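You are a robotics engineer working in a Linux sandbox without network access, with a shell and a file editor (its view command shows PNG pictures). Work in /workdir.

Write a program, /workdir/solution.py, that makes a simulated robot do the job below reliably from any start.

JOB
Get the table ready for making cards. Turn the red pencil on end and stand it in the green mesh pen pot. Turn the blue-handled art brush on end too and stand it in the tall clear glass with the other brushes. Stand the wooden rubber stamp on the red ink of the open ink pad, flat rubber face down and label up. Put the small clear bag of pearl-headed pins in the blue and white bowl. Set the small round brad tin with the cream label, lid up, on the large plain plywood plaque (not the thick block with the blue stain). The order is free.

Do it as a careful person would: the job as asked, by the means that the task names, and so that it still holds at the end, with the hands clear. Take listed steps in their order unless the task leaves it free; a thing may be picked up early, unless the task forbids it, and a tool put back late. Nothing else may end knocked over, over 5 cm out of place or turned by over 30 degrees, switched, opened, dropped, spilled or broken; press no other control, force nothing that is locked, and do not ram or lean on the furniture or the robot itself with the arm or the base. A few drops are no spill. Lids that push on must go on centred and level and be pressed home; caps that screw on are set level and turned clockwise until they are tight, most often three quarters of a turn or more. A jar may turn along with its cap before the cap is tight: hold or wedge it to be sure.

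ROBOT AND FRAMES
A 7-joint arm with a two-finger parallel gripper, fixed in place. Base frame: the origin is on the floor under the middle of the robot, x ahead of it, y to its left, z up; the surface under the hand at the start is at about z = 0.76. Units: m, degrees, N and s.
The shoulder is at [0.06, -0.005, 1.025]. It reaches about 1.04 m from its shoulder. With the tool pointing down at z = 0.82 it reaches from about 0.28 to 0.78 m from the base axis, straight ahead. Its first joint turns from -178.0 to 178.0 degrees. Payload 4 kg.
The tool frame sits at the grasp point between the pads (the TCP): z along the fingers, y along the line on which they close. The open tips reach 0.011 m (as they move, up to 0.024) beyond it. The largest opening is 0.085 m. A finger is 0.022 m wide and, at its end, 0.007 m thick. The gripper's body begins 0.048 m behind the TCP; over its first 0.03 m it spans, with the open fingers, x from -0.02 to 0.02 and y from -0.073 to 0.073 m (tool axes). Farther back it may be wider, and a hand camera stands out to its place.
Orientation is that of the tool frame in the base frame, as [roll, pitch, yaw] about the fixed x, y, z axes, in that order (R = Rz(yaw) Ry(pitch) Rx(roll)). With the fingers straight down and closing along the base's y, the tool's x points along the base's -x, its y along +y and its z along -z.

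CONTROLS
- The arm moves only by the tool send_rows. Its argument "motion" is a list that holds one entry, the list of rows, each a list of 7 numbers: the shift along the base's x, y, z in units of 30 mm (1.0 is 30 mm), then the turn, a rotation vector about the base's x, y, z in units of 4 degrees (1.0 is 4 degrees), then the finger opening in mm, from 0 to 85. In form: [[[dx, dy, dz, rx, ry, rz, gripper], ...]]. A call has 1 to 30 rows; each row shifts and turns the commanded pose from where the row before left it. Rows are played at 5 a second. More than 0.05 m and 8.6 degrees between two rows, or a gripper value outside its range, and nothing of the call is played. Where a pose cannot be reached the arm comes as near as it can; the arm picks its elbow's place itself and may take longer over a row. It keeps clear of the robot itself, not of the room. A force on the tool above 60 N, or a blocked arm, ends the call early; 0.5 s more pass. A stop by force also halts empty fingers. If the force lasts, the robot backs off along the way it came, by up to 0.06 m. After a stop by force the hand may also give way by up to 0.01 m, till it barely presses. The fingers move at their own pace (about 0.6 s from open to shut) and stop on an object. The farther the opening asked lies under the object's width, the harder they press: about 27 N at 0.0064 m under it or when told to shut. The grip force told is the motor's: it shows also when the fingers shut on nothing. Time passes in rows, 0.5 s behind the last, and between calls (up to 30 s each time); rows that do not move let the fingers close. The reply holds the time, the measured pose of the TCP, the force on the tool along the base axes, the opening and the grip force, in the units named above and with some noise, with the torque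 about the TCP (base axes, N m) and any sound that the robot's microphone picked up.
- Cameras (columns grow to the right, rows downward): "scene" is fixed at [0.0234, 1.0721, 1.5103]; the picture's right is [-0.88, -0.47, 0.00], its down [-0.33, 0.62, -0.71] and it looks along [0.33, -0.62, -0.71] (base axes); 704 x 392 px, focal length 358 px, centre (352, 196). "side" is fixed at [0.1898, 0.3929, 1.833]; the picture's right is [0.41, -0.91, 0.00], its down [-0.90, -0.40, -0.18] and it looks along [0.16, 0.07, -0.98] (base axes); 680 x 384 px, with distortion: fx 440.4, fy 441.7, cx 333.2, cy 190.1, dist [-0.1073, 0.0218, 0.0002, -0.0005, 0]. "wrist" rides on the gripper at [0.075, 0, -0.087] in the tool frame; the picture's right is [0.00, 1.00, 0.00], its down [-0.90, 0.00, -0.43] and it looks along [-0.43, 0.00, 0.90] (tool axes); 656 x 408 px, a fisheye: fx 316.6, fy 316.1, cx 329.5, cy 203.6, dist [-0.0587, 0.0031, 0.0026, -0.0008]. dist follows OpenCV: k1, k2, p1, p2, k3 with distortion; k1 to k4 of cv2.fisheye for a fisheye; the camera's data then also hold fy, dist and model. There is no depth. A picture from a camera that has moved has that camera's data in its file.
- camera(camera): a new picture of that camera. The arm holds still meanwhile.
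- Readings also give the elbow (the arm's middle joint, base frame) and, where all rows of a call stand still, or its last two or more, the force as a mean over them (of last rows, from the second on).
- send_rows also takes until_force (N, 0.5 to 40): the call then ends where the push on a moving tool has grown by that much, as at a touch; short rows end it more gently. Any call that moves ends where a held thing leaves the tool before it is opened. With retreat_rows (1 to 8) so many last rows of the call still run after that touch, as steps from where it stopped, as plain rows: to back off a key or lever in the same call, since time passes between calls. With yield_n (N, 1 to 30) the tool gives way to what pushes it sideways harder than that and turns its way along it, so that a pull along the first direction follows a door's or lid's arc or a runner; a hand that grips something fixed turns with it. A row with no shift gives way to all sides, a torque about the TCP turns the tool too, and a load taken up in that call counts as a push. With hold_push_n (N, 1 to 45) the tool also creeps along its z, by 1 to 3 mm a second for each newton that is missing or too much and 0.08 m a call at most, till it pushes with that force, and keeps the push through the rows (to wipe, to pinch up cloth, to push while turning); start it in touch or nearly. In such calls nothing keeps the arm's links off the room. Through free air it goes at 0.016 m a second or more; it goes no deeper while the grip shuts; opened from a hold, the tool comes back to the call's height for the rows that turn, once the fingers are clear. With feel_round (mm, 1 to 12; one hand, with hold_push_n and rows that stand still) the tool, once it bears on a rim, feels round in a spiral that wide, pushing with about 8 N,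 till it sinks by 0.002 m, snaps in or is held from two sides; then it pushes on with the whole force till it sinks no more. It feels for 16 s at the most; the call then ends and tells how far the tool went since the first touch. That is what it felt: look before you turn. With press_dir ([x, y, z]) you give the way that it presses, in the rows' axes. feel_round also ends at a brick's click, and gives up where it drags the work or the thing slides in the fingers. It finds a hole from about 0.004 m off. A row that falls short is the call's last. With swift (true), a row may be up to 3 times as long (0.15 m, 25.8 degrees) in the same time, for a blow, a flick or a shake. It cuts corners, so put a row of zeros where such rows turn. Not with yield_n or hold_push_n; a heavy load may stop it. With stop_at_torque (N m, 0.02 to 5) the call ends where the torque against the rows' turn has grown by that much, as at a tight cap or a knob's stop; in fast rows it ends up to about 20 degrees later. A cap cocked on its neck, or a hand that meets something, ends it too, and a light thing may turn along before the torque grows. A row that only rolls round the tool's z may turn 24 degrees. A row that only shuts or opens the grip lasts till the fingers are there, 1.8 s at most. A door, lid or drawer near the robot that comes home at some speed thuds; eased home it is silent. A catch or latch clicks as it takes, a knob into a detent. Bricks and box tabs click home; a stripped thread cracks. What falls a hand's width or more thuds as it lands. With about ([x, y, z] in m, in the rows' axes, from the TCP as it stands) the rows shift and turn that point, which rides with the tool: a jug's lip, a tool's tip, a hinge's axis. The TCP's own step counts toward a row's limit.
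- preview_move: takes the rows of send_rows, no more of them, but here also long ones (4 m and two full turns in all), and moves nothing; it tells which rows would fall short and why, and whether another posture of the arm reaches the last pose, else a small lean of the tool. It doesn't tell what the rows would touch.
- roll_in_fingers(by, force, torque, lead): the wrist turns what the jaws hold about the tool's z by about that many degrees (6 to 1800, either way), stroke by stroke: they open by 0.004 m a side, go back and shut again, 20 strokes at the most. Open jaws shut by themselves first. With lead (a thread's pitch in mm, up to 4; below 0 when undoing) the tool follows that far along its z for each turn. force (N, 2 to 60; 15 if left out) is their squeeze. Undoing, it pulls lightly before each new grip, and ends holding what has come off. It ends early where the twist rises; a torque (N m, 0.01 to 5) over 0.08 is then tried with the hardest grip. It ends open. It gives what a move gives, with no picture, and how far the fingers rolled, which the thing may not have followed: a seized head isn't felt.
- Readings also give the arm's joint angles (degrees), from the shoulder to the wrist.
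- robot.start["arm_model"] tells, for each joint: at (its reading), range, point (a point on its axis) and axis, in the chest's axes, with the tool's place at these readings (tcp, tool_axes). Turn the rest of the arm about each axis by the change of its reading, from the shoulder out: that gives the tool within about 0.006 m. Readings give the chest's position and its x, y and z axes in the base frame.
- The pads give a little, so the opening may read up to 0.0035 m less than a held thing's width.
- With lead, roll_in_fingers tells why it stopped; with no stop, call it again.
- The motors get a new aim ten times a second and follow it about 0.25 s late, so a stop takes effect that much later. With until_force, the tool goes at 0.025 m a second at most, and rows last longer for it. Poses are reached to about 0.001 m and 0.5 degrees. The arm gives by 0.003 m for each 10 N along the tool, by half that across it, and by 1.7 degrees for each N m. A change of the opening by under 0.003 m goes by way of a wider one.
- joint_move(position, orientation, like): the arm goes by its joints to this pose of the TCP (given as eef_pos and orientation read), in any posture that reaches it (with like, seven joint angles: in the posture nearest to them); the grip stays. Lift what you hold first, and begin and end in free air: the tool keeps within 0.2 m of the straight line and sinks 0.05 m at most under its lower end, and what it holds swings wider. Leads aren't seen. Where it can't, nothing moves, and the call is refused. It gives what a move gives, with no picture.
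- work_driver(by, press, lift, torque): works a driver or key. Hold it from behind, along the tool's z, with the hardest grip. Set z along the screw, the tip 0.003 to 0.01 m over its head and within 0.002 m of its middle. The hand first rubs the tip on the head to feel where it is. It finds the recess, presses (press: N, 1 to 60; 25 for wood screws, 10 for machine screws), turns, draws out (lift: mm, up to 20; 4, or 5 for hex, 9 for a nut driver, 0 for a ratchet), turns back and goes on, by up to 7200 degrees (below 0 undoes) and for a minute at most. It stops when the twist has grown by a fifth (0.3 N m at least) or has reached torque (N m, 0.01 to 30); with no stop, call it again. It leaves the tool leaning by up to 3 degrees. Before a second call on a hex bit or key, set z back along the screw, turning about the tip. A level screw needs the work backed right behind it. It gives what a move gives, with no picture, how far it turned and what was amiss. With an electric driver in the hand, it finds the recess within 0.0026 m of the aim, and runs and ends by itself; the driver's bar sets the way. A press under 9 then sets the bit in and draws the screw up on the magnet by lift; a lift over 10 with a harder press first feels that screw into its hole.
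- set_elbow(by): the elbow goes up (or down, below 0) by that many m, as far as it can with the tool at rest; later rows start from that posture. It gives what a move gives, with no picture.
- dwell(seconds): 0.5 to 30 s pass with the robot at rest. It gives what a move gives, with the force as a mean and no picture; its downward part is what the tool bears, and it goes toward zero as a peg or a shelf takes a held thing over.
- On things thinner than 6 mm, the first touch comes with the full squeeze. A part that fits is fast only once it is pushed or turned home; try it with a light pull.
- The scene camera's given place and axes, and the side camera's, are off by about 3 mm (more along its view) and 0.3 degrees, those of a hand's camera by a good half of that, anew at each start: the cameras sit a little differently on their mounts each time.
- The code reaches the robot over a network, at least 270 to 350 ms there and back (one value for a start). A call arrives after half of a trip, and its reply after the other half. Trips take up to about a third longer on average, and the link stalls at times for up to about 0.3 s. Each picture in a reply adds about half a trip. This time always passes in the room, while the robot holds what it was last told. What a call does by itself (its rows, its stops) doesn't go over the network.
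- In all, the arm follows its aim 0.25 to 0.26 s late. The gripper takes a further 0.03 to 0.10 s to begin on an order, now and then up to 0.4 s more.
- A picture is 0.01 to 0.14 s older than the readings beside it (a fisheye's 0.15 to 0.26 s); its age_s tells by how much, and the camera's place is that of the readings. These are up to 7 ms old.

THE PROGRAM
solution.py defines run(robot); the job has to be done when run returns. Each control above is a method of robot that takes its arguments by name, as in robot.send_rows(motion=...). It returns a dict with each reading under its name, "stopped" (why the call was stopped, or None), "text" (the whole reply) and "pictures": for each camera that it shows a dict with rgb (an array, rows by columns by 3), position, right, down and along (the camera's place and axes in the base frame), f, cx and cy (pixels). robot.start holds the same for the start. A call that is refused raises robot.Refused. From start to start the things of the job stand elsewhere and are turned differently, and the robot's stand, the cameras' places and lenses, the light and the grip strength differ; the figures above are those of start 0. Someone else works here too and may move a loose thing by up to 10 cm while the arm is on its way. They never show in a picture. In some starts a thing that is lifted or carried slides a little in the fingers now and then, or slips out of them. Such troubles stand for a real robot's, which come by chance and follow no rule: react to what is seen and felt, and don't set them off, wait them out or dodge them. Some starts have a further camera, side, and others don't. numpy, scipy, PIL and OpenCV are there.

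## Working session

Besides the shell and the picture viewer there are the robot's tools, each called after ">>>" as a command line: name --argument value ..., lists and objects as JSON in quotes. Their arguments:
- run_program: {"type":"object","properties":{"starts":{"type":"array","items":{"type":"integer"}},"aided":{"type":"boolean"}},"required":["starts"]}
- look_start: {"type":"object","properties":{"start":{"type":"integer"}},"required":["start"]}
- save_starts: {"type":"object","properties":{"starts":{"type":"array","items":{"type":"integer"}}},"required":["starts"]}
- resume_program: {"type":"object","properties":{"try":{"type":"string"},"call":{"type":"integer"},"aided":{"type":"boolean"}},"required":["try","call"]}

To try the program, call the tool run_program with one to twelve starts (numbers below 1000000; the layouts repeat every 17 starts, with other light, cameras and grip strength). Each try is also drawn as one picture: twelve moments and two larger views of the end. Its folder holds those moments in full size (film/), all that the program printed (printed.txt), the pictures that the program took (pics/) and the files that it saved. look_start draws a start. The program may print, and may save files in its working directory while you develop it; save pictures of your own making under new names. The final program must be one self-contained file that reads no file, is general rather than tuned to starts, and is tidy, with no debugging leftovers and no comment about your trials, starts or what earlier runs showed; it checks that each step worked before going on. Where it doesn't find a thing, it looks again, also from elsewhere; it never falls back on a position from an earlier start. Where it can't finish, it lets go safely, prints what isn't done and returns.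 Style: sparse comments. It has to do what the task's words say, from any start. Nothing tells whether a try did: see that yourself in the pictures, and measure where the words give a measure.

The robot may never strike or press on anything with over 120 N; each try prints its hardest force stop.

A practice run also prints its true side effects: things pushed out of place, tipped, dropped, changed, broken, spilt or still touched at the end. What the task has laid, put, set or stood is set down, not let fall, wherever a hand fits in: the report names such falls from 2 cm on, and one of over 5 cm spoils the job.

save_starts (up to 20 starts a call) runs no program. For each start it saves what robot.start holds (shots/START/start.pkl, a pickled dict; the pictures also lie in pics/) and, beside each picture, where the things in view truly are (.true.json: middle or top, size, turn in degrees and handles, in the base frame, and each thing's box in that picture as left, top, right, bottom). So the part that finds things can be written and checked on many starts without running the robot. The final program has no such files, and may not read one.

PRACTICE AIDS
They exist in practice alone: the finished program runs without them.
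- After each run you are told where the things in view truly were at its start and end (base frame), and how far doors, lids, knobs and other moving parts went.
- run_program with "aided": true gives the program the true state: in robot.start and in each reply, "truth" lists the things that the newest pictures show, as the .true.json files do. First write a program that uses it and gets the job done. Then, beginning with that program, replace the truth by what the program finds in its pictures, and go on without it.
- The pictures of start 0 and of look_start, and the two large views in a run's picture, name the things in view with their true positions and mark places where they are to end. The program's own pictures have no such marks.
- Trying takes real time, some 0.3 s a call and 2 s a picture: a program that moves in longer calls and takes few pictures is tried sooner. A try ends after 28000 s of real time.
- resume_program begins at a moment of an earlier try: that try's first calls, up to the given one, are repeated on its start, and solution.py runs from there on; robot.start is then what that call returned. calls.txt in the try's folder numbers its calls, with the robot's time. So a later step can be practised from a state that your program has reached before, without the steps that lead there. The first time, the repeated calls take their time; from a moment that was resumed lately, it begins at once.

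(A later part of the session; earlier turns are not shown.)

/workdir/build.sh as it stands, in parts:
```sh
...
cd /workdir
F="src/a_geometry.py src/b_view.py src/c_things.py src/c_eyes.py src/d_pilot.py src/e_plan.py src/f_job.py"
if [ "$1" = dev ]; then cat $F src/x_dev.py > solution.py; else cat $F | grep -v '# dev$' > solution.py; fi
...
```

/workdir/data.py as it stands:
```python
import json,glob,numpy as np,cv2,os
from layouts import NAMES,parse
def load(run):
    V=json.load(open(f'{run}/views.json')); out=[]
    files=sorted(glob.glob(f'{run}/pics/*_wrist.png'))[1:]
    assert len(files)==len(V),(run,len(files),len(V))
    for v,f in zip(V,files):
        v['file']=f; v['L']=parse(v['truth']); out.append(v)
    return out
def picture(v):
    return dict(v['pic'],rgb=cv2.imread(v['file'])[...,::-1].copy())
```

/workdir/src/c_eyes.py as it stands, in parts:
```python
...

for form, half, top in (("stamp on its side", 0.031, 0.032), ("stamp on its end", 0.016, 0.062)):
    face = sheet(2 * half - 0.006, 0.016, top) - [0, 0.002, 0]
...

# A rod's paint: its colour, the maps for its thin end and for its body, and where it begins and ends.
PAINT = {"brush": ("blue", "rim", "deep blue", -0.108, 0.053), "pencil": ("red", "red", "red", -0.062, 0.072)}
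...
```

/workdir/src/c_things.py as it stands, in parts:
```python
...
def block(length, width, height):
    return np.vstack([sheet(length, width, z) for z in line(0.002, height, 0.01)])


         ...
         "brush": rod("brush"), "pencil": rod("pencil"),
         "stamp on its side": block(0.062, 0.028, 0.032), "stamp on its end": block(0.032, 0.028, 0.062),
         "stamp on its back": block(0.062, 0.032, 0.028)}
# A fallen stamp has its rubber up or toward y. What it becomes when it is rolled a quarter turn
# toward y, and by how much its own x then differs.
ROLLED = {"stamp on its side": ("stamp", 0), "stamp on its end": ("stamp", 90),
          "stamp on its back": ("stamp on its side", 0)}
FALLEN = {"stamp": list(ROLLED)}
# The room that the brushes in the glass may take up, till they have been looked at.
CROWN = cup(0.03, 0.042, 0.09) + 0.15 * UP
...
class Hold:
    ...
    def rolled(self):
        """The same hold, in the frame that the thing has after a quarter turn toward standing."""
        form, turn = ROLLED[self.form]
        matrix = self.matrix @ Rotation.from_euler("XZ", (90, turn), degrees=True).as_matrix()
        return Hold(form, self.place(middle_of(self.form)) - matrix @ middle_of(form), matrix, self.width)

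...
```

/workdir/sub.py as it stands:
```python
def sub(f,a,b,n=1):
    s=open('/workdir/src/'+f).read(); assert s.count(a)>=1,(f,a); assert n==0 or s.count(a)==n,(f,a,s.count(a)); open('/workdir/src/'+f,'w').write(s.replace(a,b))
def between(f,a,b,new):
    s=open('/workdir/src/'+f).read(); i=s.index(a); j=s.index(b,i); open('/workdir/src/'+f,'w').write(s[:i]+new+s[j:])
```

```bash
cd /workdir && cat src/f_job.py src/x_dev.py
```

```text
# ---------------------------------------------------------------- the job

# Two rounds of views over the whole table: the camera's x and y, its head and its tilt.
SURVEYS = [[viewpoint((x, y, 1.22), head, tilt) for x, y, head, tilt in views] for views in (
    ((0.33, 0.62, 90, 28), (0.38, 0.34, 90, 28), (0.4, 0.06, 90, 28), (0.42, -0.2, 70, 28), (0.62, 0.0, 20, 28),
     (0.56, 0.36, 40, 28)),
    ((0.42, 0.66, 55, 35), (0.22, 0.56, 70, 20), (0.5, 0.46, 40, 38), (0.38, 0.24, 35, 14), (0.58, 0.18, 20, 38),
     (0.46, -0.08, 0, 18)))]


class Hand:
    """Gets the hand, with what it holds, about the table and has it look at things."""

    def __init__(self, robot):
        self.pilot = Pilot(robot)
        self.eyes = Eyes(robot, self.pilot)
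        self.things = self.eyes.things
        self.hold = None
        self.far = 0.6
        self.missed = np.zeros((0, 6))
        self.surveys = cycle(SURVEYS)

    def obstacles(self, *but):
        return Obstacles(thing for name, thing in self.things.items() if name not in but)

    def room(self):
        hold = self.hold
        balls = np.vstack([hand_balls(hold.width), hold.balls()]) if hold else hand_balls(self.pilot.aim)
        return Room(balls, self.obstacles(hold and hold.name), self.far)

    def go_straight(self, goal, then):
        pilot = self.pilot
        routes = self.room().routes(pilot.pose, pilot.near(goal))
        if not routes:
            return False
        wholes = [route + [np.r_[p[:3], route[-1][3] + wrap(p[3] - route[-1][3]), p[4:]] for p in then] for route in routes]
        asked = Counter()
        for i in np.argsort(pilot.arm.room_along(pilot.q, wholes) < 0, kind="stable"):
            way = round(routes[i][-1][3])
            asked[way] += 1
            if asked[way] <= 3 and pilot.reaches(wholes[i][1:]):
                pilot.follow(sampled(routes[i], *((0.03, 6.0) if self.hold else (0.045, 8.0))))
                return True
        return False

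    def go_by_swing(self, goal, then):
        pilot = self.pilot
        for leave, legs in islice(self.room().swings(pilot.arm, pilot.pose, pilot.q, goal, then), 6):
            if pilot.reaches([pilot.near(leave)]):
                pilot.move(leave)
                print('     swing', len(legs))  # dev
                if pilot.jump(*legs[0]):
                    if not all(pilot.jump(*leg) for leg in legs[1:]):
                        raise FellShort("a change of posture was refused")
                    pilot.move(goal)
                    return True
                if np.linalg.norm(pilot.pose[:3] - leave[:3]) > 0.01:
                    break
        return False

    def reach(self, options):
        """Goes clear of all known things to the start of the best option that the arm gets to; returns that option."""
        choices = []
        for option in options:
            if option.cost < options[0].cost + 3 and all(
                    np.abs(wrap(option.poses[0, 3:] - other.poses[0, 3:])).max() > 20 for other in choices):
                choices.append(option)
        for _ in range(3):
            with suppress(FellShort):
                for go, option in product((self.go_straight, self.go_by_swing), choices[:4]):
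                    if go(option.poses[0], option.poses[1:]):
                        return option
        self.missed = np.vstack([self.missed] + [option.poses[0] for option in choices[:4]])
        raise NoWay("the arm finds no clear way")

    def rate(self, options, name, target=None, hold=None):
        """Keeps the options that are in reach and leave the hand room, the best first."""
        if not options:
            return []
        arm = self.pilot.arm
        _, postures, rooms = arm.postures(np.swapaxes([option.poses for option in options], 0, 1))
        others = self.obstacles(name, target)
        own = Obstacles([self.things[target]] if target in ("bowl", "glass", "pot") else [])
        kept = []
        for option, room, forearm in zip(options, rooms, arm.forearm(postures)):
            if room < 3:
                continue
            balls, hover = hand_balls(option.opening), option.poses[:1]
            gap = min(clearance(option.poses, balls, others).min(), others.gaps(forearm).min() - 0.06)
            if hold:
                gap = min(gap, clearance(hover, hold.balls(), others)[0], lowest(hover, hold.balls())[0] - TABLE)
            if gap < 0.002:
                continue
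            close = clearance(sampled(option.poses, 0.02), balls, own).min() if own.trees else 1.0
            if own.trees and name in LENGTH and hold:
                close = min(close, clearance(sampled(option.poses[:3], 0.01), hold.balls(), own).min() + 0.004)
            beyond = max(0, to_base(option.poses[-1], balls[:, :3])[:, 0].max() - self.far)
            cost = max(0, 15 - room) / 6 + 130 * max(0, 0.02 - gap) + 200 * max(0, 0.015 - close) + 10 * beyond
            cost += 3 * (np.abs(wrap(self.missed - hover)) < [0.01, 0.01, 0.01, 10, 10, 10]).all(1).sum()
            if close > -0.01:
                kept.append(replace(option, cost=option.cost + cost))
        return sorted(kept, key=lambda option: option.cost)

    def check_hold(self):
        """Notes where the held thing has slipped out of the fingers, if it has."""
        hold = self.hold
        if hold and self.pilot.width < 0.0025:
            place, matrix = hold.frame(self.pilot.pose)
            self.things[hold.name] = Thing(hold.form, np.r_[place[:2], TABLE], bearing(matrix[:, 0]))
            self.eyes.dropped.add(hold.name)
            self.hold = None
            raise Trouble(f"the {hold.name} has slipped out of the fingers")

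    def look(self):
        """A picture, and the same without what the held thing hides."""
        self.check_hold()
        view = self.eyes.look()
        return view, view.behind(self.hold.points(self.pilot.pose)) if self.hold else view

    def look_from(self, options):
        option = self.reach(options)
        if not self.hold and self.pilot.width < OPEN - 0.004:
            self.pilot.fingers(OPEN)
        return option, self.look()[1]

    def survey(self, names):
        """Looks over the whole table for the things, a second time from elsewhere for those not found."""
        for poses in islice(self.surveys, 2):
            views = []
            for pose in poses:
                options = [Option(shifted(pose, rise * UP)[None], OPEN, 10 * rise) for rise in (0, 0.06, 0.12)]
                with suppress(NoWay):
                    views.append(self.look_from(self.rate(options, self.hold and self.hold.name, hold=self.hold)
                                                or options[:not self.hold])[1])
            first = views and self.eyes.unfit is None
            if first:
                self.eyes.calibrate(views)
            names = [name for name in names if not (views and self.eyes.find(name, views))]
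            self.far = max([self.far] + [thing.at[0] for thing in self.things.values()])
            if first:
                self.eyes.chart(views)
            if not names:
                return
        raise Trouble(f"not found: {', '.join(names)}")

    def inspect(self, name, count=1):
        """Finds a thing from close by, trying other sides and then the whole table; returns `count` views of it."""
        held, lost = self.hold and self.hold.name, name not in self.things
        for _ in range(3):
            if lost:
                self.survey([name])
            options = self.rate(viewpoints(self.things[name], self.eyes.tall(name)), held, hold=self.hold)
            views, moved = [], None
            while options and len(views) < 3 and moved is None:
                chosen, view = self.look_from(options)
                self.eyes.watch(view, name, held)
                views.append(view)
                options = [option for option in options
                           if np.linalg.norm(to_base(option.poses[0], CAMERA[None])[0, :2] - view.position[:2]) > 0.08]
                if len(views) >= count or not options:
                    moved = self.eyes.refresh(name, views[-count:])
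            lost = moved is None
            if not lost and np.linalg.norm(self.things[name].at - view.position) < 0.6 and moved < 0.04:
                return views[-count:]
        raise Trouble(f"the {name} cannot be made out")


class Job(Hand):
    """Takes each thing, brings it to its place and checks that it is there."""

    def __init__(self, robot):
        super().__init__(robot)
        self.trusting = False

    def ways_to_place(self, hold):
        target = self.things[PLACE[hold.name]]
        return self.rate(placings(hold, target), hold.name, target.name, hold)

    def best_grip(self, thing, onward):
        """The grip that serves best both for taking the thing and for placing it; `onward` keeps the placing costs."""
        best, seat = None, PLACE[thing.name] if thing.at[2] > TABLE + 0.004 else None
        for grip in self.rate(grips(thing), thing.name, seat):
            if best and grip.cost > best.cost:
                break
            kind = (thing.form, round(grip.poses[-1, 4]), grip.width)
            if thing.form in ROLLED:
                onward[kind] = 0.0
            if kind not in onward:
                ways = self.ways_to_place(Hold.taking(thing, grip.poses[-1], grip.width))
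                onward[kind] = ways[0].cost if ways else np.inf
            if grip.cost + onward[kind] < (best.cost if best else np.inf):
                best = replace(grip, cost=grip.cost + onward[kind])
        return best

    def confirm(self, name, view, slack):
        """Checks that the view shows the thing where it was thought to be, and the others too."""
        moved = self.eyes.refresh(name, [view])
        others = self.eyes.watch(view, name, self.hold and self.hold.name)
        if moved is None and not self.trusting and not self.eyes.hidden(name, view):
            raise Trouble(f"the {name} is not seen where it was")
        if others or (moved or 0) > slack:
            raise Trouble("things have been moved")

    def take(self, name, grip):
        pilot, planned = self.pilot, Hold.taking(self.things[name], grip.poses[-1], grip.width)
        askew = self.things[name].yaw - grip.poses[-1, 3]
        pilot.aim = grip.opening
        self.reach([grip])
        self.confirm(name, self.look()[1], 0.02)
        pose = planned.pose_for(np.zeros(3), self.things[name].at, spin(self.things[name].yaw))
        try:
            pilot.move(above(pose, 0.035, 0.035))
            if pilot.feel(above(pose, 0.012, 0.012), 6.0):
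                raise Trouble(f"the fingers met something over the {name}")
            self.confirm(name, self.look()[1], 0.012)
            if name in LENGTH:
                if (pilot.land(pose, 3.0) or 0) > 0.005:
                    raise Trouble(f"the fingers met something beside the {name}")
                pilot.move(shifted(pilot.pose, 0.0008 * UP))
            elif pilot.feel(pose, 6.0) and pilot.pose[2] > pose[2] + 0.005:
                raise Trouble(f"the fingers met something beside the {name}")
            self.confirm(name, self.look()[1], 0.012)
            pilot.fingers(0.0, 4)
            print('     width', name, pilot.width, pilot.force, 'tilt', pilot.pose[4].round(1))  # dev
            if abs(pilot.width - grip.width) > (0.02 if name == "bag" else 0.005):
                raise Trouble(f"the fingers missed the {name}")
        except Trouble:
            pilot.fingers(grip.opening, 2)
            pilot.move(above(pilot.pose, 0.015, 0.03), above(pilot.pose), step=0.015)
            raise
        # The closing pads have turned the thing parallel to them and centred it.
        self.hold = Hold.taking(replace(self.things[name], yaw=pilot.pose[3] + askew), pilot.pose, grip.width)
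        self.hold.at[1] = planned.at[1]
        pilot.move(shifted(pilot.pose, 0.012 * UP), step=0.006)
        pilot.move(shifted(pilot.pose, 0.04 * UP), step=0.015)
        self.check_hold()

    def aligned(self, way):
        """The way, corrected by a new look at the place and at how a rod sits in the fingers."""
        hold, (whole, rest) = self.hold, self.look()
        target = self.things[PLACE[hold.name]]
        if hold.name in LENGTH:
            foot = to_base(whole.pose, hold.place(foot_of(hold)[None]))[0]
            if Obstacles([target]).gaps(line(whole.position, foot)).min() > 0.01:
                self.hold = regripped(whole, hold)
                rest = whole.behind(self.hold.points(whole.pose))
        self.confirm(target.name, rest, 0.018)
        if np.linalg.norm(self.hold.points(way.poses[0]) - hold.points(way.poses[0]), axis=1).max() > 0.02:
            raise Trouble(f"the {hold.name} has slid in the fingers")
        poses = [self.hold.pose_for(np.zeros(3), *hold.frame(pose)) for pose in way.poses]
        return replace(way, poses=shifted(poses, self.things[target.name].at - target.at))

    def release(self, opening):
        hold = self.hold
        place, matrix = hold.frame(self.pilot.pose)
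        self.pilot.fingers(opening, 4)
        self.things[hold.name], self.hold = Thing(hold.form, place, bearing(matrix[:, 0])), None
        self.things[hold.name].at[2] = self.eyes.seated(hold.name, np.r_[place[:2], TABLE, 0][None])[0, 2]

    def set_down(self, way, on_target=False):
        pilot, name = self.pilot, self.hold.name
        if on_target:
            way = self.aligned(way)
            pilot.move(way.poses[0])
        try:
            early = pilot.feel(way.poses[1], 4.0)
            if on_target and not early:
                way = self.aligned(way)
                pilot.move(way.poses[1])
            height = pilot.land(way.poses[2], 3.0)
            print('     landed', name, height)  # dev
            if height is None or height > 0.02:
                raise Trouble(f"the {name} did not come to rest where it should")
            if on_target:
                self.confirm(PLACE[name], self.look()[1], 0.012)
            self.check_hold()
        except Trouble:
            pilot.move(shifted(pilot.pose, (way.poses[0, 2] - pilot.pose[2]) * UP), step=0.015)
            raise
        self.release(way.opening)
        pilot.move(above(pilot.pose, 0.01, 0.02), above(pilot.pose, 0.04, 0.07), step=0.015)

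    def stand(self, way):
        pilot, name = self.pilot, self.hold.name
        way = self.aligned(way)
        try:
            for stage in (1, 2):
                pilot.move(way.poses[stage], step=0.015)
                way = self.aligned(way)
            pilot.move(way.poses[2])
            if pilot.feel(way.poses[3], 2.5):
                raise Trouble(f"the {name} met something at the mouth of the {PLACE[name]}")
            way = self.aligned(way)
            height = pilot.land(way.poses[4], 2.5)
            print('     landed', name, height)  # dev
            if height is None or height > 0.02:
                raise Trouble(f"the {name} did not come to rest in the {PLACE[name]}")
            self.confirm(PLACE[name], self.look()[1], 0.012)
        except Trouble:
            pilot.move(shifted(pilot.pose, max(0, way.poses[2, 2] - pilot.pose[2]) * UP), way.poses[1], step=0.012)
            raise
        holder = self.things[PLACE[name]]
        holder.contents = np.vstack([holder.contents, self.hold.points(pilot.pose) - holder.at])
        self.release(way.opening)
        del self.things[name]
        with suppress(FellShort):
            pilot.move(shifted(pilot.pose, 0.07 * UP), step=0.01)

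    def study(self, target):
        """Looks at a thing's place from close by; for the glass, also at where the brushes stand in it."""
        views = self.inspect(target, 3 if target == "glass" else 1)
        if target == "glass":
            self.things[target].contents = brushes_in(views, self.things[target])

    def deliver(self, name):
        """Brings the held thing to its place, and finds that place anew if it is not as expected."""
        for tries in range(4):
            self.trusting = tries > 1
            way = self.reach(self.ways_to_place(self.hold))
            print('   way', way.poses[-1].round(3), round(way.cost, 2), np.degrees(self.pilot.q).round())  # dev
            try:
                return self.stand(way) if name in LENGTH else self.set_down(way, on_target=True)
            except Trouble as trouble:
                if not self.hold:
                    raise
                print(f"{name}: {trouble}")
                self.pilot.fingers(0.0)
                self.check_hold()
                self.study(PLACE[name])
        raise Trouble(f"the {name} could not be put in its place")

    def free_spots(self, thing):
        """The thing at other spots and turns where the table is bare, with their costs, the nearest first."""
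        others, spots = self.obstacles(thing.name), []
        for dx, dy, turn in product(np.linspace(-0.24, 0.24, 9), np.linspace(-0.24, 0.24, 9), range(-180, 180, 30)):
            moved = replace(thing, at=np.r_[thing.at[:2] + [dx, dy], TABLE], yaw=thing.yaw + turn)
            if moved.at[0] < self.far - 0.08 and self.eyes.bare(moved) and others.gaps(moved.points()).min() > 0.03:
                spots.append((4 * np.hypot(dx, dy) + abs(turn) / 200, moved))
        return sorted(spots, key=lambda spot: spot[0])

    def shift(self, name, limit, onward):
        """Lays a thing down on a free spot, if taking it from there costs less than `limit` in all."""
        thing, best = self.things[name], None
        firsts = self.rate(grips(thing, flat=True), name)[:5]
        for cost, moved in self.free_spots(thing)[:250 * bool(firsts)]:
            if best and cost + firsts[0].cost + min(onward.values()) > limit - 0.3:
                break
            second = self.best_grip(moved, onward)
            for first in firsts:
                if second and cost + first.cost + second.cost < limit:
                    hold = Hold.taking(thing, first.poses[-1], first.width)
                    ways = self.rate(settings(hold, moved.at, [moved.yaw], cost + first.cost + second.cost), name, hold=hold)
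                    if ways and ways[0].cost < limit:
                        best, limit = (first, moved), ways[0].cost
        if best:
            first, moved = best
            print('   shift', name, round(limit, 2), (moved.spot() - thing.spot()).round(3), round(first.cost, 2))  # dev
            self.take(name, first)
            self.set_down(self.reach(settings(self.hold, moved.at, [moved.yaw])))
        return best is not None

    def put_back(self):
        """Sets the held thing down where it was taken or on a bare spot; failing that, right below the hand."""
        thing = self.things[self.hold.name]
        spots = [(0.0, thing)] + self.free_spots(thing)[:60]
        with suppress(Trouble):
            ways = [way for cost, spot in spots for way in settings(self.hold, spot.at, [spot.yaw], cost)]
            self.set_down(self.reach(self.rate(ways, thing.name, hold=self.hold)))
        if self.hold:
            with suppress(Trouble):
                self.pilot.feel(np.r_[self.pilot.pose[:2], TABLE, self.pilot.pose[3:]], 3.0)
            self.release(min(OPEN, self.hold.width + 0.016))
            self.pilot.move(above(self.pilot.pose))

    def recover(self):
        """Gets the hand empty after a step that went wrong."""
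        with suppress(Trouble):
            if self.hold:
                self.pilot.fingers(0.0)
                self.check_hold()
                self.put_back()

    def bring(self, name):
        if name == "brush" or PLACE[name] not in self.things:
            self.study(PLACE[name])
        self.inspect(name)
        onward = {}
        grip = self.best_grip(self.things[name], onward)
        fair = 5.0 if name == "bag" else 3.5
        if (grip is None or grip.cost > fair) and self.shift(name, grip.cost - 0.5 if grip else np.inf, onward):
            self.inspect(name)
            grip = self.best_grip(self.things[name], onward)
        if grip is None:
            raise NoWay(f"there is no room to take the {name} and bring it to its place")
        print('   grip', name, grip.poses[-1].round(3), round(grip.cost, 2), self.pilot.time)  # dev
        self.take(name, grip)
        if self.hold.form in ROLLED:
            self.hold = self.hold.rolled()
            self.things[name].form = self.hold.form
            self.put_back()
        else:
            self.deliver(name)
            self.eyes.dropped.discard(name)

    def in_place(self, name):
        thing, target = self.things.get(name), self.things.get(PLACE[name])
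        if thing and target and np.linalg.norm(thing.at - target.at) > 0.1:
            return False
        if name in self.eyes.dropped and name not in LENGTH and not self.trusting:
            return False
        views = self.inspect(PLACE[name])
        if name in ("stamp", "tin"):
            if name not in self.things or self.eyes.refresh(name, views) is None:
                self.inspect(name)
            return self.eyes.rests_on(name)
        return self.eyes.shows_inside(name, views) or self.eyes.shows_inside(name, self.inspect(PLACE[name], 2)[1:])

    def settle(self, name):
        """Works at a thing till it is seen in its place, and tells whether it is."""
        for tries in range(7):
            self.trusting = tries > 2
            try:
                if self.in_place(name):
                    return True
                if tries < 6:
                    self.bring(name)
            except Trouble as trouble:
                print(f"{name}: {trouble}")
                self.recover()
        return False


def run(robot):
    job = Job(robot)
    dev_start(job)  # dev
    with suppress(Trouble):
        job.survey(list(HEIGHT))
    for name in PLACE:
        job.settle(name)
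    left = [name for name in reversed(PLACE) if not job.settle(name)]
    with suppress(Trouble):
        job.pilot.move(shifted(job.pilot.pose, 0.05 * UP))
    for name in left:
        print(f"Not done: the {name} is not in its place at the {PLACE[name]}.")
    if not left:
        print("All five things are in their places.")


import json, sys, builtins
np.set_printoptions(suppress=True, linewidth=200)
DEV = dict(log=[])
NAMES = {"rubber stamp": "stamp", "ink pad": "pad", "round brad tin": "tin", "plywood plaque": "plaque", "bag of pearl pins": "bag",
         "cereal bowl": "bowl", "art brush": "brush", "tall glass": "glass", "pencil": "pencil", "pen pot": "pot"}
def print(*a):
    if a[0].startswith(' '):
        with open('dev.txt', 'a') as f: builtins.print(f"[{len(DEV['log']) - 1}]", *a, file=f)
    else:
        builtins.print(f"[{len(DEV['log']) - 1}]", *a)
        with open('dev.txt', 'a') as f: builtins.print(f"[{len(DEV['log']) - 1}] !!!", *a, file=f)
def dev_start(job): DEV['job'] = job
def dev_log(eyes, r):
    job = DEV['job']; h = job.hold; pic = r['pictures']['wrist']; pilot = eyes.pilot
    for t in r.get('truth', []):
        if h and NAMES.get(t['name']) == h.name and 'centre' in t:
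            d = to_tool(pilot.pose, np.array(t['centre'])) - h.place(np.array([0, 0, HEIGHT[h.name] / 2]))
            if .006 < np.linalg.norm(d) < .06 and not (h.name == 'brush' and np.linalg.norm(d) > .02): print('     TRUE SLIDE', h.name, d.round(4), t['tilt'], pilot.width)
    tag = '/'.join(sys._getframe(i).f_code.co_name for i in (3, 4, 5))
    DEV['log'].append(dict(pose=pilot.pose.tolist(), width=pilot.width, time=pilot.time, truth=r.get('truth', []), tag=tag,
        hold=h and dict(name=h.name, form=h.form, at=h.at.tolist(), matrix=h.matrix.tolist()), things={n: t.spot().tolist() for n, t in eyes.things.items()},
        pic={k: np.array(v).tolist() for k, v in pic.items() if k != 'rgb'}))
    json.dump(DEV['log'], open('views.json', 'w'))
```

```bash
cd /workdir && cat mock.py src/x_fallen_probe.py t35.py vis.py; ls runs
```

```text
import os,sys,time,pickle,traceback,io,contextlib
import numpy as np
from layouts import layout
src=''.join(open('src/'+f).read() for f in ['a_geometry.py','b_view.py','c_things.py','c_eyes.py','d_pilot.py','e_plan.py','f_job.py'])+'\nimport sys\ndef dev_start(job): job.pilot.robot.job=job\n'
open('/tmp/mocksol.py','w').write(src); sys.path.insert(0,'/tmp'); import mocksol as S
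from mocksol import *
np.set_printoptions(suppress=True,precision=3,linewidth=200)
def world(s):
    rng=np.random.default_rng(s); L=layout(s)
    W={n:Thing(n,np.array([v[0],v[1],TABLE]),v[2]) for n,v in L.items()}
    edge=W['tin'].at[0]-.415
    if s>=17:
        for n in W:
            if n=='tin': continue
            for k in range(200):
                t=replace(W[n],at=W[n].at+np.r_[rng.uniform(-.06,.06,2),0],yaw=rng.uniform(-180,180))
                o=cKDTree(np.vstack([W[m].points() for m in W if m!=n])[:,:2])
                if o.query(t.points()[:,:2])[0].min()>.02 and t.at[0]>edge+.02 and np.linalg.norm(t.at[:2]-SHOULDER[:2])<(.91 if n=='bowl' else .86): W[n]=t;break
    W['glass'].contents=np.vstack([line(a,b) for a,b in (([.009,.002,.014],[.031,.01,.238]),([.006,.008,.014],[.021,.025,.238]),([-.012,-.007,.014],[-.015,.037,.234]))])@spin(W['glass'].yaw).T
    return W,edge
class MView:
    def __init__(s,pose): s.pose=pose; s.position=to_base(pose,CAMERA[None])[0]
    def behind(s,p): return s
class MEyes(S.Eyes):
    def look(s): s.robot.pics+=1; return MView(s.pilot.pose)
    def get(s,n):
        r=s.robot
        if n not in r.W or r.rng.random()<r.blind: return None
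        return replace(r.W[n],at=r.W[n].at+np.r_[r.rng.normal(0,.001,2),0],contents=np.zeros((0,3)))
    def find(s,n,v):
        t=s.get(n)
        if t: s.keep(t)
        return t is not None
    def locate(s,n,v):
        t=s.get(n); return t if t and np.abs(t.at-s.things[n].at).max()<.13 else None
    def calibrate(s,v): pass
    def chart(s,v): s.unfit=1
    def bare(s,t):
        p=t.points(); return p[:,0].min()>s.robot.edge+.02 and p[:,0].max()<s.robot.edge+.4 and p[:,1].min()>-.2 and p[:,1].max()<.8
    def hidden(s,n,v): return False
    def rests_on(s,n): return n in s.robot.placed
    def shows_inside(s,n,v):
        ok=n in s.robot.placed
        if ok and n in LENGTH: s.things.pop(n,None)
        return ok
S.Eyes=MEyes
S.regripped=lambda view,hold: hold
S.brushes_in=lambda views,glass: CUR[0].W['glass'].contents
CUR=[None]
TROUBLE=float(os.environ.get('TROUBLE',0)); GW=[0]
class Robot:
    class Refused(Exception): pass
    def __init__(s,k):
        s.start=pickle.load(open(f'shots/{k%17}/start.pkl','rb')); s.W,s.edge=world(k); s.arm=Arm(s.start); s.q=np.radians(s.start['joint angles']); s.w=OPEN
        s.rng=np.random.default_rng(k); s.blind=TROUBLE*.08; s.placed=set(); s.held=None; s.events=[]; s.least=1; CUR[0]=s
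        s.pics=0;s.t=0;s.calls=0;s.jumps=0;s.prev=0
        p,R,_,_=s.arm.forward(s.q[None]); s.p,s.R=p[0],R[0]
    def reply(s,stopped=None,ok=True):
        s.calls+=1;s.t+=.8
        return dict(text='' if ok else 'out of reach',eef_pos=s.p.copy(),orientation=Rotation.from_matrix(s.R).as_euler('xyz',degrees=True),grip_width=s.w,ft_force=[0,0,0],stopped=stopped,**{'joint angles':np.degrees(s.q)})
    def track(s,rows):
        p,R,q=s.p,s.R,s.q
        for r in rows:
            r=np.array(r); n=int(max(1,np.linalg.norm(r[:3])/1.7,np.linalg.norm(r[3:6])/2.2)+.99)
            for i in range(n):
                p2=p+r[:3]*.03/n; R2=Rotation.from_rotvec(r[3:6]*4/n,degrees=True).as_matrix()@R
                q2,room=s.arm.solve(pose_of(p2,R2)[None],q[None],6)
                if room[0]==-1: q2,room=s.arm.solve(pose_of(p2,R2)[None],q2,15)
                if room[0]==-1: return p,R,q,False
                p,R,q=p2,R2,q2[0]
        return p,R,q,True
    def preview_move(s,motion):
        assert len(motion[0])<=30; s.t+=.3; s.prev+=1
        return dict(text='ok' if s.track(motion[0])[3] else 'would fall short')
    def send_rows(s,motion,until_force=None):
        rows=motion[0]; stopped=None; assert len(rows)<=30
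        assert all(np.linalg.norm(r[:3])<1.67 and np.linalg.norm(r[3:6])<2.15 for r in rows),rows
        if until_force and np.linalg.norm(rows[0][:3])*.03<.00125 and len(rows)>4: rows=rows[:len(rows)//3]; stopped='the force on the tool changed'
        s.p,s.R,s.q,ok=s.track(rows); s.t+=.2*len(rows)
        w=rows[-1][6]/1000; pose=pose_of(s.p,s.R)
        if w==0 and s.w>0 and not s.held:
            s.w=0
            for n in PLACE:
                if n in s.W and np.linalg.norm(s.W[n].points()-s.p,axis=1).min()<.03:
                    s.w=GW[0]; s.held=Hold.taking(s.W.pop(n),pose,s.w); s.placed.discard(n); break
        elif w>0 or not s.held: s.w=w
        moving=np.abs(np.array(rows)[:,:3]).sum()>1
        slip=s.held and moving and s.rng.random()<TROUBLE*.06
        if s.held and (w>0 or slip):
            p,M=s.held.frame(pose); n=s.held.name; s.held=None; T=s.W[PLACE[n]]
            if slip: s.w=0; stopped='the held thing left'; s.events.append('slip '+n)
            inside=np.linalg.norm((p-T.at)[:2])<.04
            if inside: s.placed.add(n)
            if not (inside and n in LENGTH): s.W[n]=Thing(n,np.r_[p[:2],TABLE+inside*FLOOR[T.name]],bearing(M[:,0]))
        if moving and s.rng.random()<TROUBLE*.03:
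            n=min(s.W,key=lambda n:np.linalg.norm(s.W[n].at-s.p))
            if n not in s.placed and not any(PLACE[m]==n for m in s.placed):
                t=replace(s.W[n],at=s.W[n].at+.07*level(s.rng.uniform(0,360)))
                o=cKDTree(np.vstack([s.W[m].points() for m in s.W if m!=n])[:,:2])
                if o.query(t.points()[:,:2])[0].min()>.02 and t.at[0]>s.edge+.02: s.W[n]=t; s.events.append('move '+n)
        return s.reply(stopped,ok)
    def joint_move(s,position,orientation,like):
        R=Rotation.from_euler('xyz',orientation,degrees=True).as_matrix(); q,room=s.arm.solve(pose_of(position,R)[None],np.radians(like)[None])
        if room[0]==-1: raise s.Refused('no')
        s.p,s.R,s.q=np.array(position),R,q[0]; s.t+=4; s.jumps+=1; return s.reply()
    def camera(s,camera): pass
take=S.Job.take
def tk(self,name,grip): GW[0]=grip.width; take(self,name,grip)
S.Job.take=tk
def one(k,verbose=False):
    r=Robot(k); out=io.StringIO(); t0=time.time()
    with contextlib.redirect_stdout(sys.stdout if verbose else out):
        try: S.run(r)
        except Exception: print('CRASH',traceback.format_exc().replace('\n',' / '))
    o=out.getvalue().splitlines()
    print(k,f't={r.t:.0f} calls={r.calls} pics={r.pics} jumps={r.jumps} cpu={time.time()-t0:.0f} placed={len(r.placed)}',[l.split()[1] for l in o if l.startswith('   shift')],[l.split()[1][:2]+l.split()[-2] for l in o if l.startswith('   grip')],r.events,[l[:600] for l in o if l[0]!=' ' and not l.startswith('All')],flush=True)
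if __name__=='__main__':
    a=sys.argv[1:]
    if len(a)==1: one(int(a[0]),True)
    else:
        from multiprocessing import Pool
        Pool(2).map(one,range(int(a[0]),int(a[1])),1)


def run(robot):
    job = Job(robot); dev_start(job); pilot = job.pilot
    job.survey(list(CUES))
    variant = int(round(job.things['tin'].at[0] * 20) + round(job.things['tin'].at[1] * 20)) % 2
    def truth(name):
        return [t for t in DEV['log'][-1]['truth'] if NAMES.get(t['name']) == name][0]
    def park(name, rel):
        job.inspect(name); thing = job.things[name]; others = job.obstacles(name); best = []
        for cost, m in job.free_spots(thing)[::12]:
            m = replace(m, yaw=outward(m.at) + rel); r = np.linalg.norm(m.at[:2] - SHOULDER[:2])
            if .4 < r < .62: best.append((-others.gaps(line(m.at - .1 * level(outward(m.at)), m.at + .08 * level(outward(m.at)))).min(), m))
        for _, m in sorted(best, key=lambda b: b[0])[:8]:
            for first in job.rate(grips(thing, True), name)[:6]:
                hold = Hold.taking(thing, first.poses[-1], first.width)
                ways = job.rate(settings(hold, m.at, [m.yaw]), name, hold=hold)
                if ways and ways[0].cost < 3:
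                    job.take(name, first); job.set_down(job.reach(settings(job.hold, m.at, [m.yaw]))); job.inspect(name); return
        raise Trouble('no park')
    def photos(name):
        t = job.things[name]; options = job.rate(viewpoints(t, job.eyes.tall(name)), None)
        for k in range(3):
            o, view = job.look_from(options)
            options = [p for p in options if np.linalg.norm(to_base(p.poses[0], CAMERA[None])[0, :2] - view.position[:2]) > .08]
            if k == 0: tr = truth(name); t.at = np.r_[tr['centre'][:2], TABLE]
        job.look_from([Option(viewpoint((*(t.at[:2] - .1 * level(outward(t.at))[:2]), 1.22), outward(t.at) + 20, 28)[None], OPEN, 0)])
        print('lies', name, tr); return tr
    def roll(name, c, head, width, first, last, drop=0):
        local = np.array([0, 0, tip_reach(width) - .002])
        pose = pose_with(local, c, head, first); pilot.aim = OPEN
        job.reach([Option(np.array([above(pose), pose]), OPEN, 0)]); job.look()
        pilot.move(above(pose, .012, .012)); job.look(); pilot.feel(pose, 6); job.look(); pilot.fingers(0, 4)
        print('width', pilot.width)
        pilot.move(shifted(pose, .05 * UP)); pilot.move(pose_with(local, c + (.05 + drop) * UP, head, last))
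        if not drop: pilot.feel(pose_with(local, np.r_[c[:2], TABLE + .008], head, last), 3)
        pilot.fingers(OPEN, 1 if drop else 4); job.look(); pilot.move(above(pilot.pose, .01, .02), above(pilot.pose, .05, .08))
    with suppress(Trouble):
        park('stamp', 0 if variant else 90); t = job.things['stamp']; head = outward(t.at)
        if variant:
            roll('stamp', t.at + .014 * UP, head, .032, 55, -35); photos('stamp')
        else:
            roll('stamp', t.at + .014 * UP, head, .062, 55, -35); tr = photos('stamp')
            roll('stamp', np.array(tr['centre']), head, .062, -35 if 0 else 55, -35); photos('stamp')
    with suppress(Trouble):
        park('bag', -90)
        for first, last, drop in ((15, 55, .02), (25, -20, .02), (0, 60, .06), (50, -35, 0) if variant else (-30, 60, 0)):
            job.inspect('bag'); t = job.things['bag']; head = outward(t.at) + wrap(t.yaw + 90 - outward(t.at), 180)
            roll('bag', t.place(np.array([0, .01, .014])), head, .06, first, last, drop)
            job.look_from(job.rate(viewpoints(t, job.eyes.tall('bag')), None)); print('bag', first, last, drop, truth('bag'))
            if truth('bag')['tilt'] > 15: photos('bag'); break
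    with suppress(Trouble):
        park('tin', 0)
        for first, last, drop in ((15, 50, .02), (15, -30, .06), (0, 60, .08)):
            job.inspect('tin'); t = job.things['tin']
            roll('tin', t.at + .011 * UP, outward(t.at), .071, first, last, drop)
            job.look_from(job.rate(viewpoints(t, job.eyes.tall('tin')), None)); print('tin', first, last, drop, truth('tin'))
            if truth('tin')['tilt'] > 15: photos('tin'); break
from vis import *
def cues(w,name,spot):
    fr=S.frames_of(spot[None]); return [(c[0],round(float(S.read(w,c[0],c[1],fr)[0][0]),2)) for c in S.CUES[name][1:]]
V=load('runs/014_start265')
for idx in ([14],[15],[16],[29],[17,18,19,20,21,22],[23,24,25,26,27,28]):
    W=[view(V[i]) for i in idx]; sp=S.grid((.4,.1),(.7,.4),.003) if len(idx)==1 else S.grid((.1,-.5),(1,1),.003)
    for form in ('stamp',*S.ROLLED):
        f=S.search(W,form,sp.copy())
        if f: print(idx,form,f.spot(),round(float(f.score),2),round(float(f.seen),2),round(float(f.sharp),2),cues(W,form,f.spot()))
import sys,importlib,glob
from data import *
def build(files=('a_geometry.py','b_view.py','c_things.py')):
    open('/tmp/vsol.py','w').write(''.join(open('/workdir/src/'+f).read() for f in files if os.path.exists('/workdir/src/'+f)))
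    sys.path.insert(0,'/tmp'); return importlib.import_module('vsol')
S=build(('a_geometry.py','b_view.py','c_things.py','c_eyes.py'))
np.set_printoptions(suppress=True,precision=4,linewidth=220)
def hold_of(v):
    h=v.get('hold'); return h and S.Hold(h.get("form",h["name"]),np.array(h['at']),np.array(h['matrix']),0)
import io,contextlib
ERR={}
def error_of(v):
    run=os.path.dirname(os.path.dirname(v['file']))
    if run not in ERR:
        V=[S.View(picture(u),np.array(u['pose']),u['width'],np.zeros(3)) for u in load(run) if u['width']>.084 and not u.get('hold') and u['pose'][2]>.95][:6]
        with contextlib.redirect_stdout(io.StringIO()): ERR[run]=S.camera_error(V) if len(V)>2 else np.zeros(3)
    return ERR[run]
def view(v,mask=True):
    w=S.View(picture(v),np.array(v['pose']),v['width'],error_of(v)); h=hold_of(v)
    return w.behind(S.to_base(w.pose,h.place(S.SHAPE[h.name]))) if h and mask else w
def runs(): return sorted(glob.glob('/workdir/runs/01[01]_*'))
def grid(ims,cols):
    ims=[i if i.ndim==3 else np.dstack([i]*3) for i in ims]
    while len(ims)%cols: ims.append(ims[0]*0)
    return np.vstack([np.hstack(ims[i:i+cols]) for i in range(0,len(ims),cols)])
def save(name,im,sc=1):
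    im=np.clip(im*255,0,255).astype(np.uint8)[...,::-1]
    cv2.imwrite('/workdir/v/'+name,cv2.resize(im,None,fx=sc,fy=sc,interpolation=cv2.INTER_AREA if sc<1 else cv2.INTER_NEAREST))
002_start0
003_start3
004_start0
005_start0
006_start15
006_start3
007_start1
007_start2
008_start1
009_start1
010_start1
010_start20
010_start38
010_start56
011_start102
011_start108
011_start109
011_start110
011_start111
011_start112
011_start113
011_start114
011_start115
011_start116
011_start117
011_start118
012_start204
012_start207
012_start219
013_start221
013_start225
013_start229
013_start232
013_start236
013_start237
014_start257
014_start261
014_start262
014_start264
014_start265
014_start267
014_start268
014_start269
015_start37
015_start41
015_start42
015_start43
```

```bash
cd /workdir && cp -r src src_bak4 && cat data.py sub.py ev.py && python3 - <<'E'
from sub import *
f='src/c_things.py'
sub(f,'''         "stamp on its side": block(0.062, 0.028, 0.032), "stamp on its end": block(0.032, 0.028, 0.062),
         "stamp on its back": block(0.062, 0.032, 0.028)}
# A fallen stamp has its rubber up or toward y. What it becomes when it is rolled a quarter turn
# toward y, and by how much its own x then differs.
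ROLLED = {"stamp on its side": ("stamp", 0), "stamp on its end": ("stamp", 90),
          "stamp on its back": ("stamp on its side", 0)}
FALLEN = {"stamp": list(ROLLED)}
''','''         "stamp on its side": block(0.062, 0.028, 0.032), "stamp on its back": block(0.062, 0.032, 0.028)}
# A fallen stamp has its rubber up or toward y; this is what a quarter turn toward y makes of it.
ROLLED = {"stamp on its side": "stamp", "stamp on its back": "stamp on its side"}
FALLEN = {"stamp": list(ROLLED)}
''')
sub(f,'''        form, turn = ROLLED[self.form]
        matrix = self.matrix @ Rotation.from_euler("XZ", (90, turn), degrees=True).as_matrix()
''','''        form, matrix = ROLLED[self.form], self.matrix @ Rotation.from_euler("x", 90, degrees=True).as_matrix()
''')
f='src/c_eyes.py'
between(f,'for form, half, top in (("stamp on its side"',"# A rod's paint",'')
E
grep -n "A rod's paint" -B6 src/c_eyes.py
```

```text
import json,glob,numpy as np,cv2,os
from layouts import NAMES,parse
def load(run):
    V=json.load(open(f'{run}/views.json')); out=[]
    files=sorted(glob.glob(f'{run}/pics/*_wrist.png'))[1:]
    assert len(files)==len(V),(run,len(files),len(V))
    for v,f in zip(V,files):
        v['file']=f; v['L']=parse(v['truth']); out.append(v)
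    return out
def picture(v):
    return dict(v['pic'],rgb=cv2.imread(v['file'])[...,::-1].copy())
def sub(f,a,b,n=1):
    s=open('/workdir/src/'+f).read(); assert s.count(a)>=1,(f,a); assert n==0 or s.count(a)==n,(f,a,s.count(a)); open('/workdir/src/'+f,'w').write(s.replace(a,b))
def between(f,a,b,new):
    s=open('/workdir/src/'+f).read(); i=s.index(a); j=s.index(b,i); open('/workdir/src/'+f,'w').write(s[:i]+new+s[j:])
# truth changes over the logged views
import sys,json,numpy as np
from layouts import NAMES
np.set_printoptions(suppress=True,precision=3,linewidth=200)
for r in sys.argv[1:]:
    V=json.load(open(f'runs/{r}/views.json')); last={}; print(r)
    for i,v in enumerate(V):
        up=sorted([(*t['centre'],t['tilt'],t['yaw']) for t in v['truth'] if t['name']=='art brush' and t['tilt']>40 and t['centre'][2]<.9 and t['centre'][2]>.87])
        cur={t['name']:np.r_[t.get('centre',t.get('top')),t.get('tilt',0),t.get('yaw',0)] for t in v['truth'] if t['name'] in NAMES and not(t['name']=='art brush' and t['tilt']>40) and not (t['name']=='ink pad' and 'top' not in t)}
        if len(up)>=3: cur['standing']=np.array(up)
        for n,c in cur.items():
            held=v['hold'] and v['hold']['name'] in n
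            if n in last and not held:
                j,o=last[n]
                if o.shape!=c.shape or np.abs(o-c)[...,:3].max()>.003 or np.abs(o-c)[...,3].max()>3: print(f'  {j}->{i} t={v["time"]} {v["tag"]} {n}',o.tolist() if n!='standing' else '',c.tolist())
            if held: last.pop(n,None)
            else: last[n]=(i,c)
95-TURNS[form], SHARP[form] = range(0, 180, 10), 1.0
96-CUES[form] = [("red", ring(0.01, 0.028, 8), 0.3, 0.5), ("red", sheet(0.05, 0.02, 0.028, 0.01), 0.5, 0.8),
97-              ("red", frame(0.036, 0.021, 0.028), 0.3, 0.1), ("wood", frame(0.0305, 0.0155, 0.0235, 0.003), 0.15, 0.4)]
98-EDGES[form] = [("red", frame(0.0278, 0.0128, 0.028, 0.003), frame(0.0305, 0.0155, 0.028, 0.003)),
99-               ("wood", frame(0.0305, 0.0155, 0.0235, 0.003), frame(0.034, 0.019, 0.0235, 0.003))]
100-
101:# A rod's paint: its colour, the maps for its thin end and for its body, and where it begins and ends.Traceback (most recent call last):
  File "<stdin>", line 3, in <module>
  File "/workdir/sub.py", line 2, in sub
    s=open('/workdir/src/'+f).read(); assert s.count(a)>=1,(f,a); assert n==0 or s.count(a)==n,(f,a,s.count(a)); open('/workdir/src/'+f,'w').write(s.replace(a,b))
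      ~~~~^^^^^^^^^^^^^^^^^^^
FileNotFoundError: [Errno 2] No such file or directory: '/workdir/src/src/c_things.py'
```

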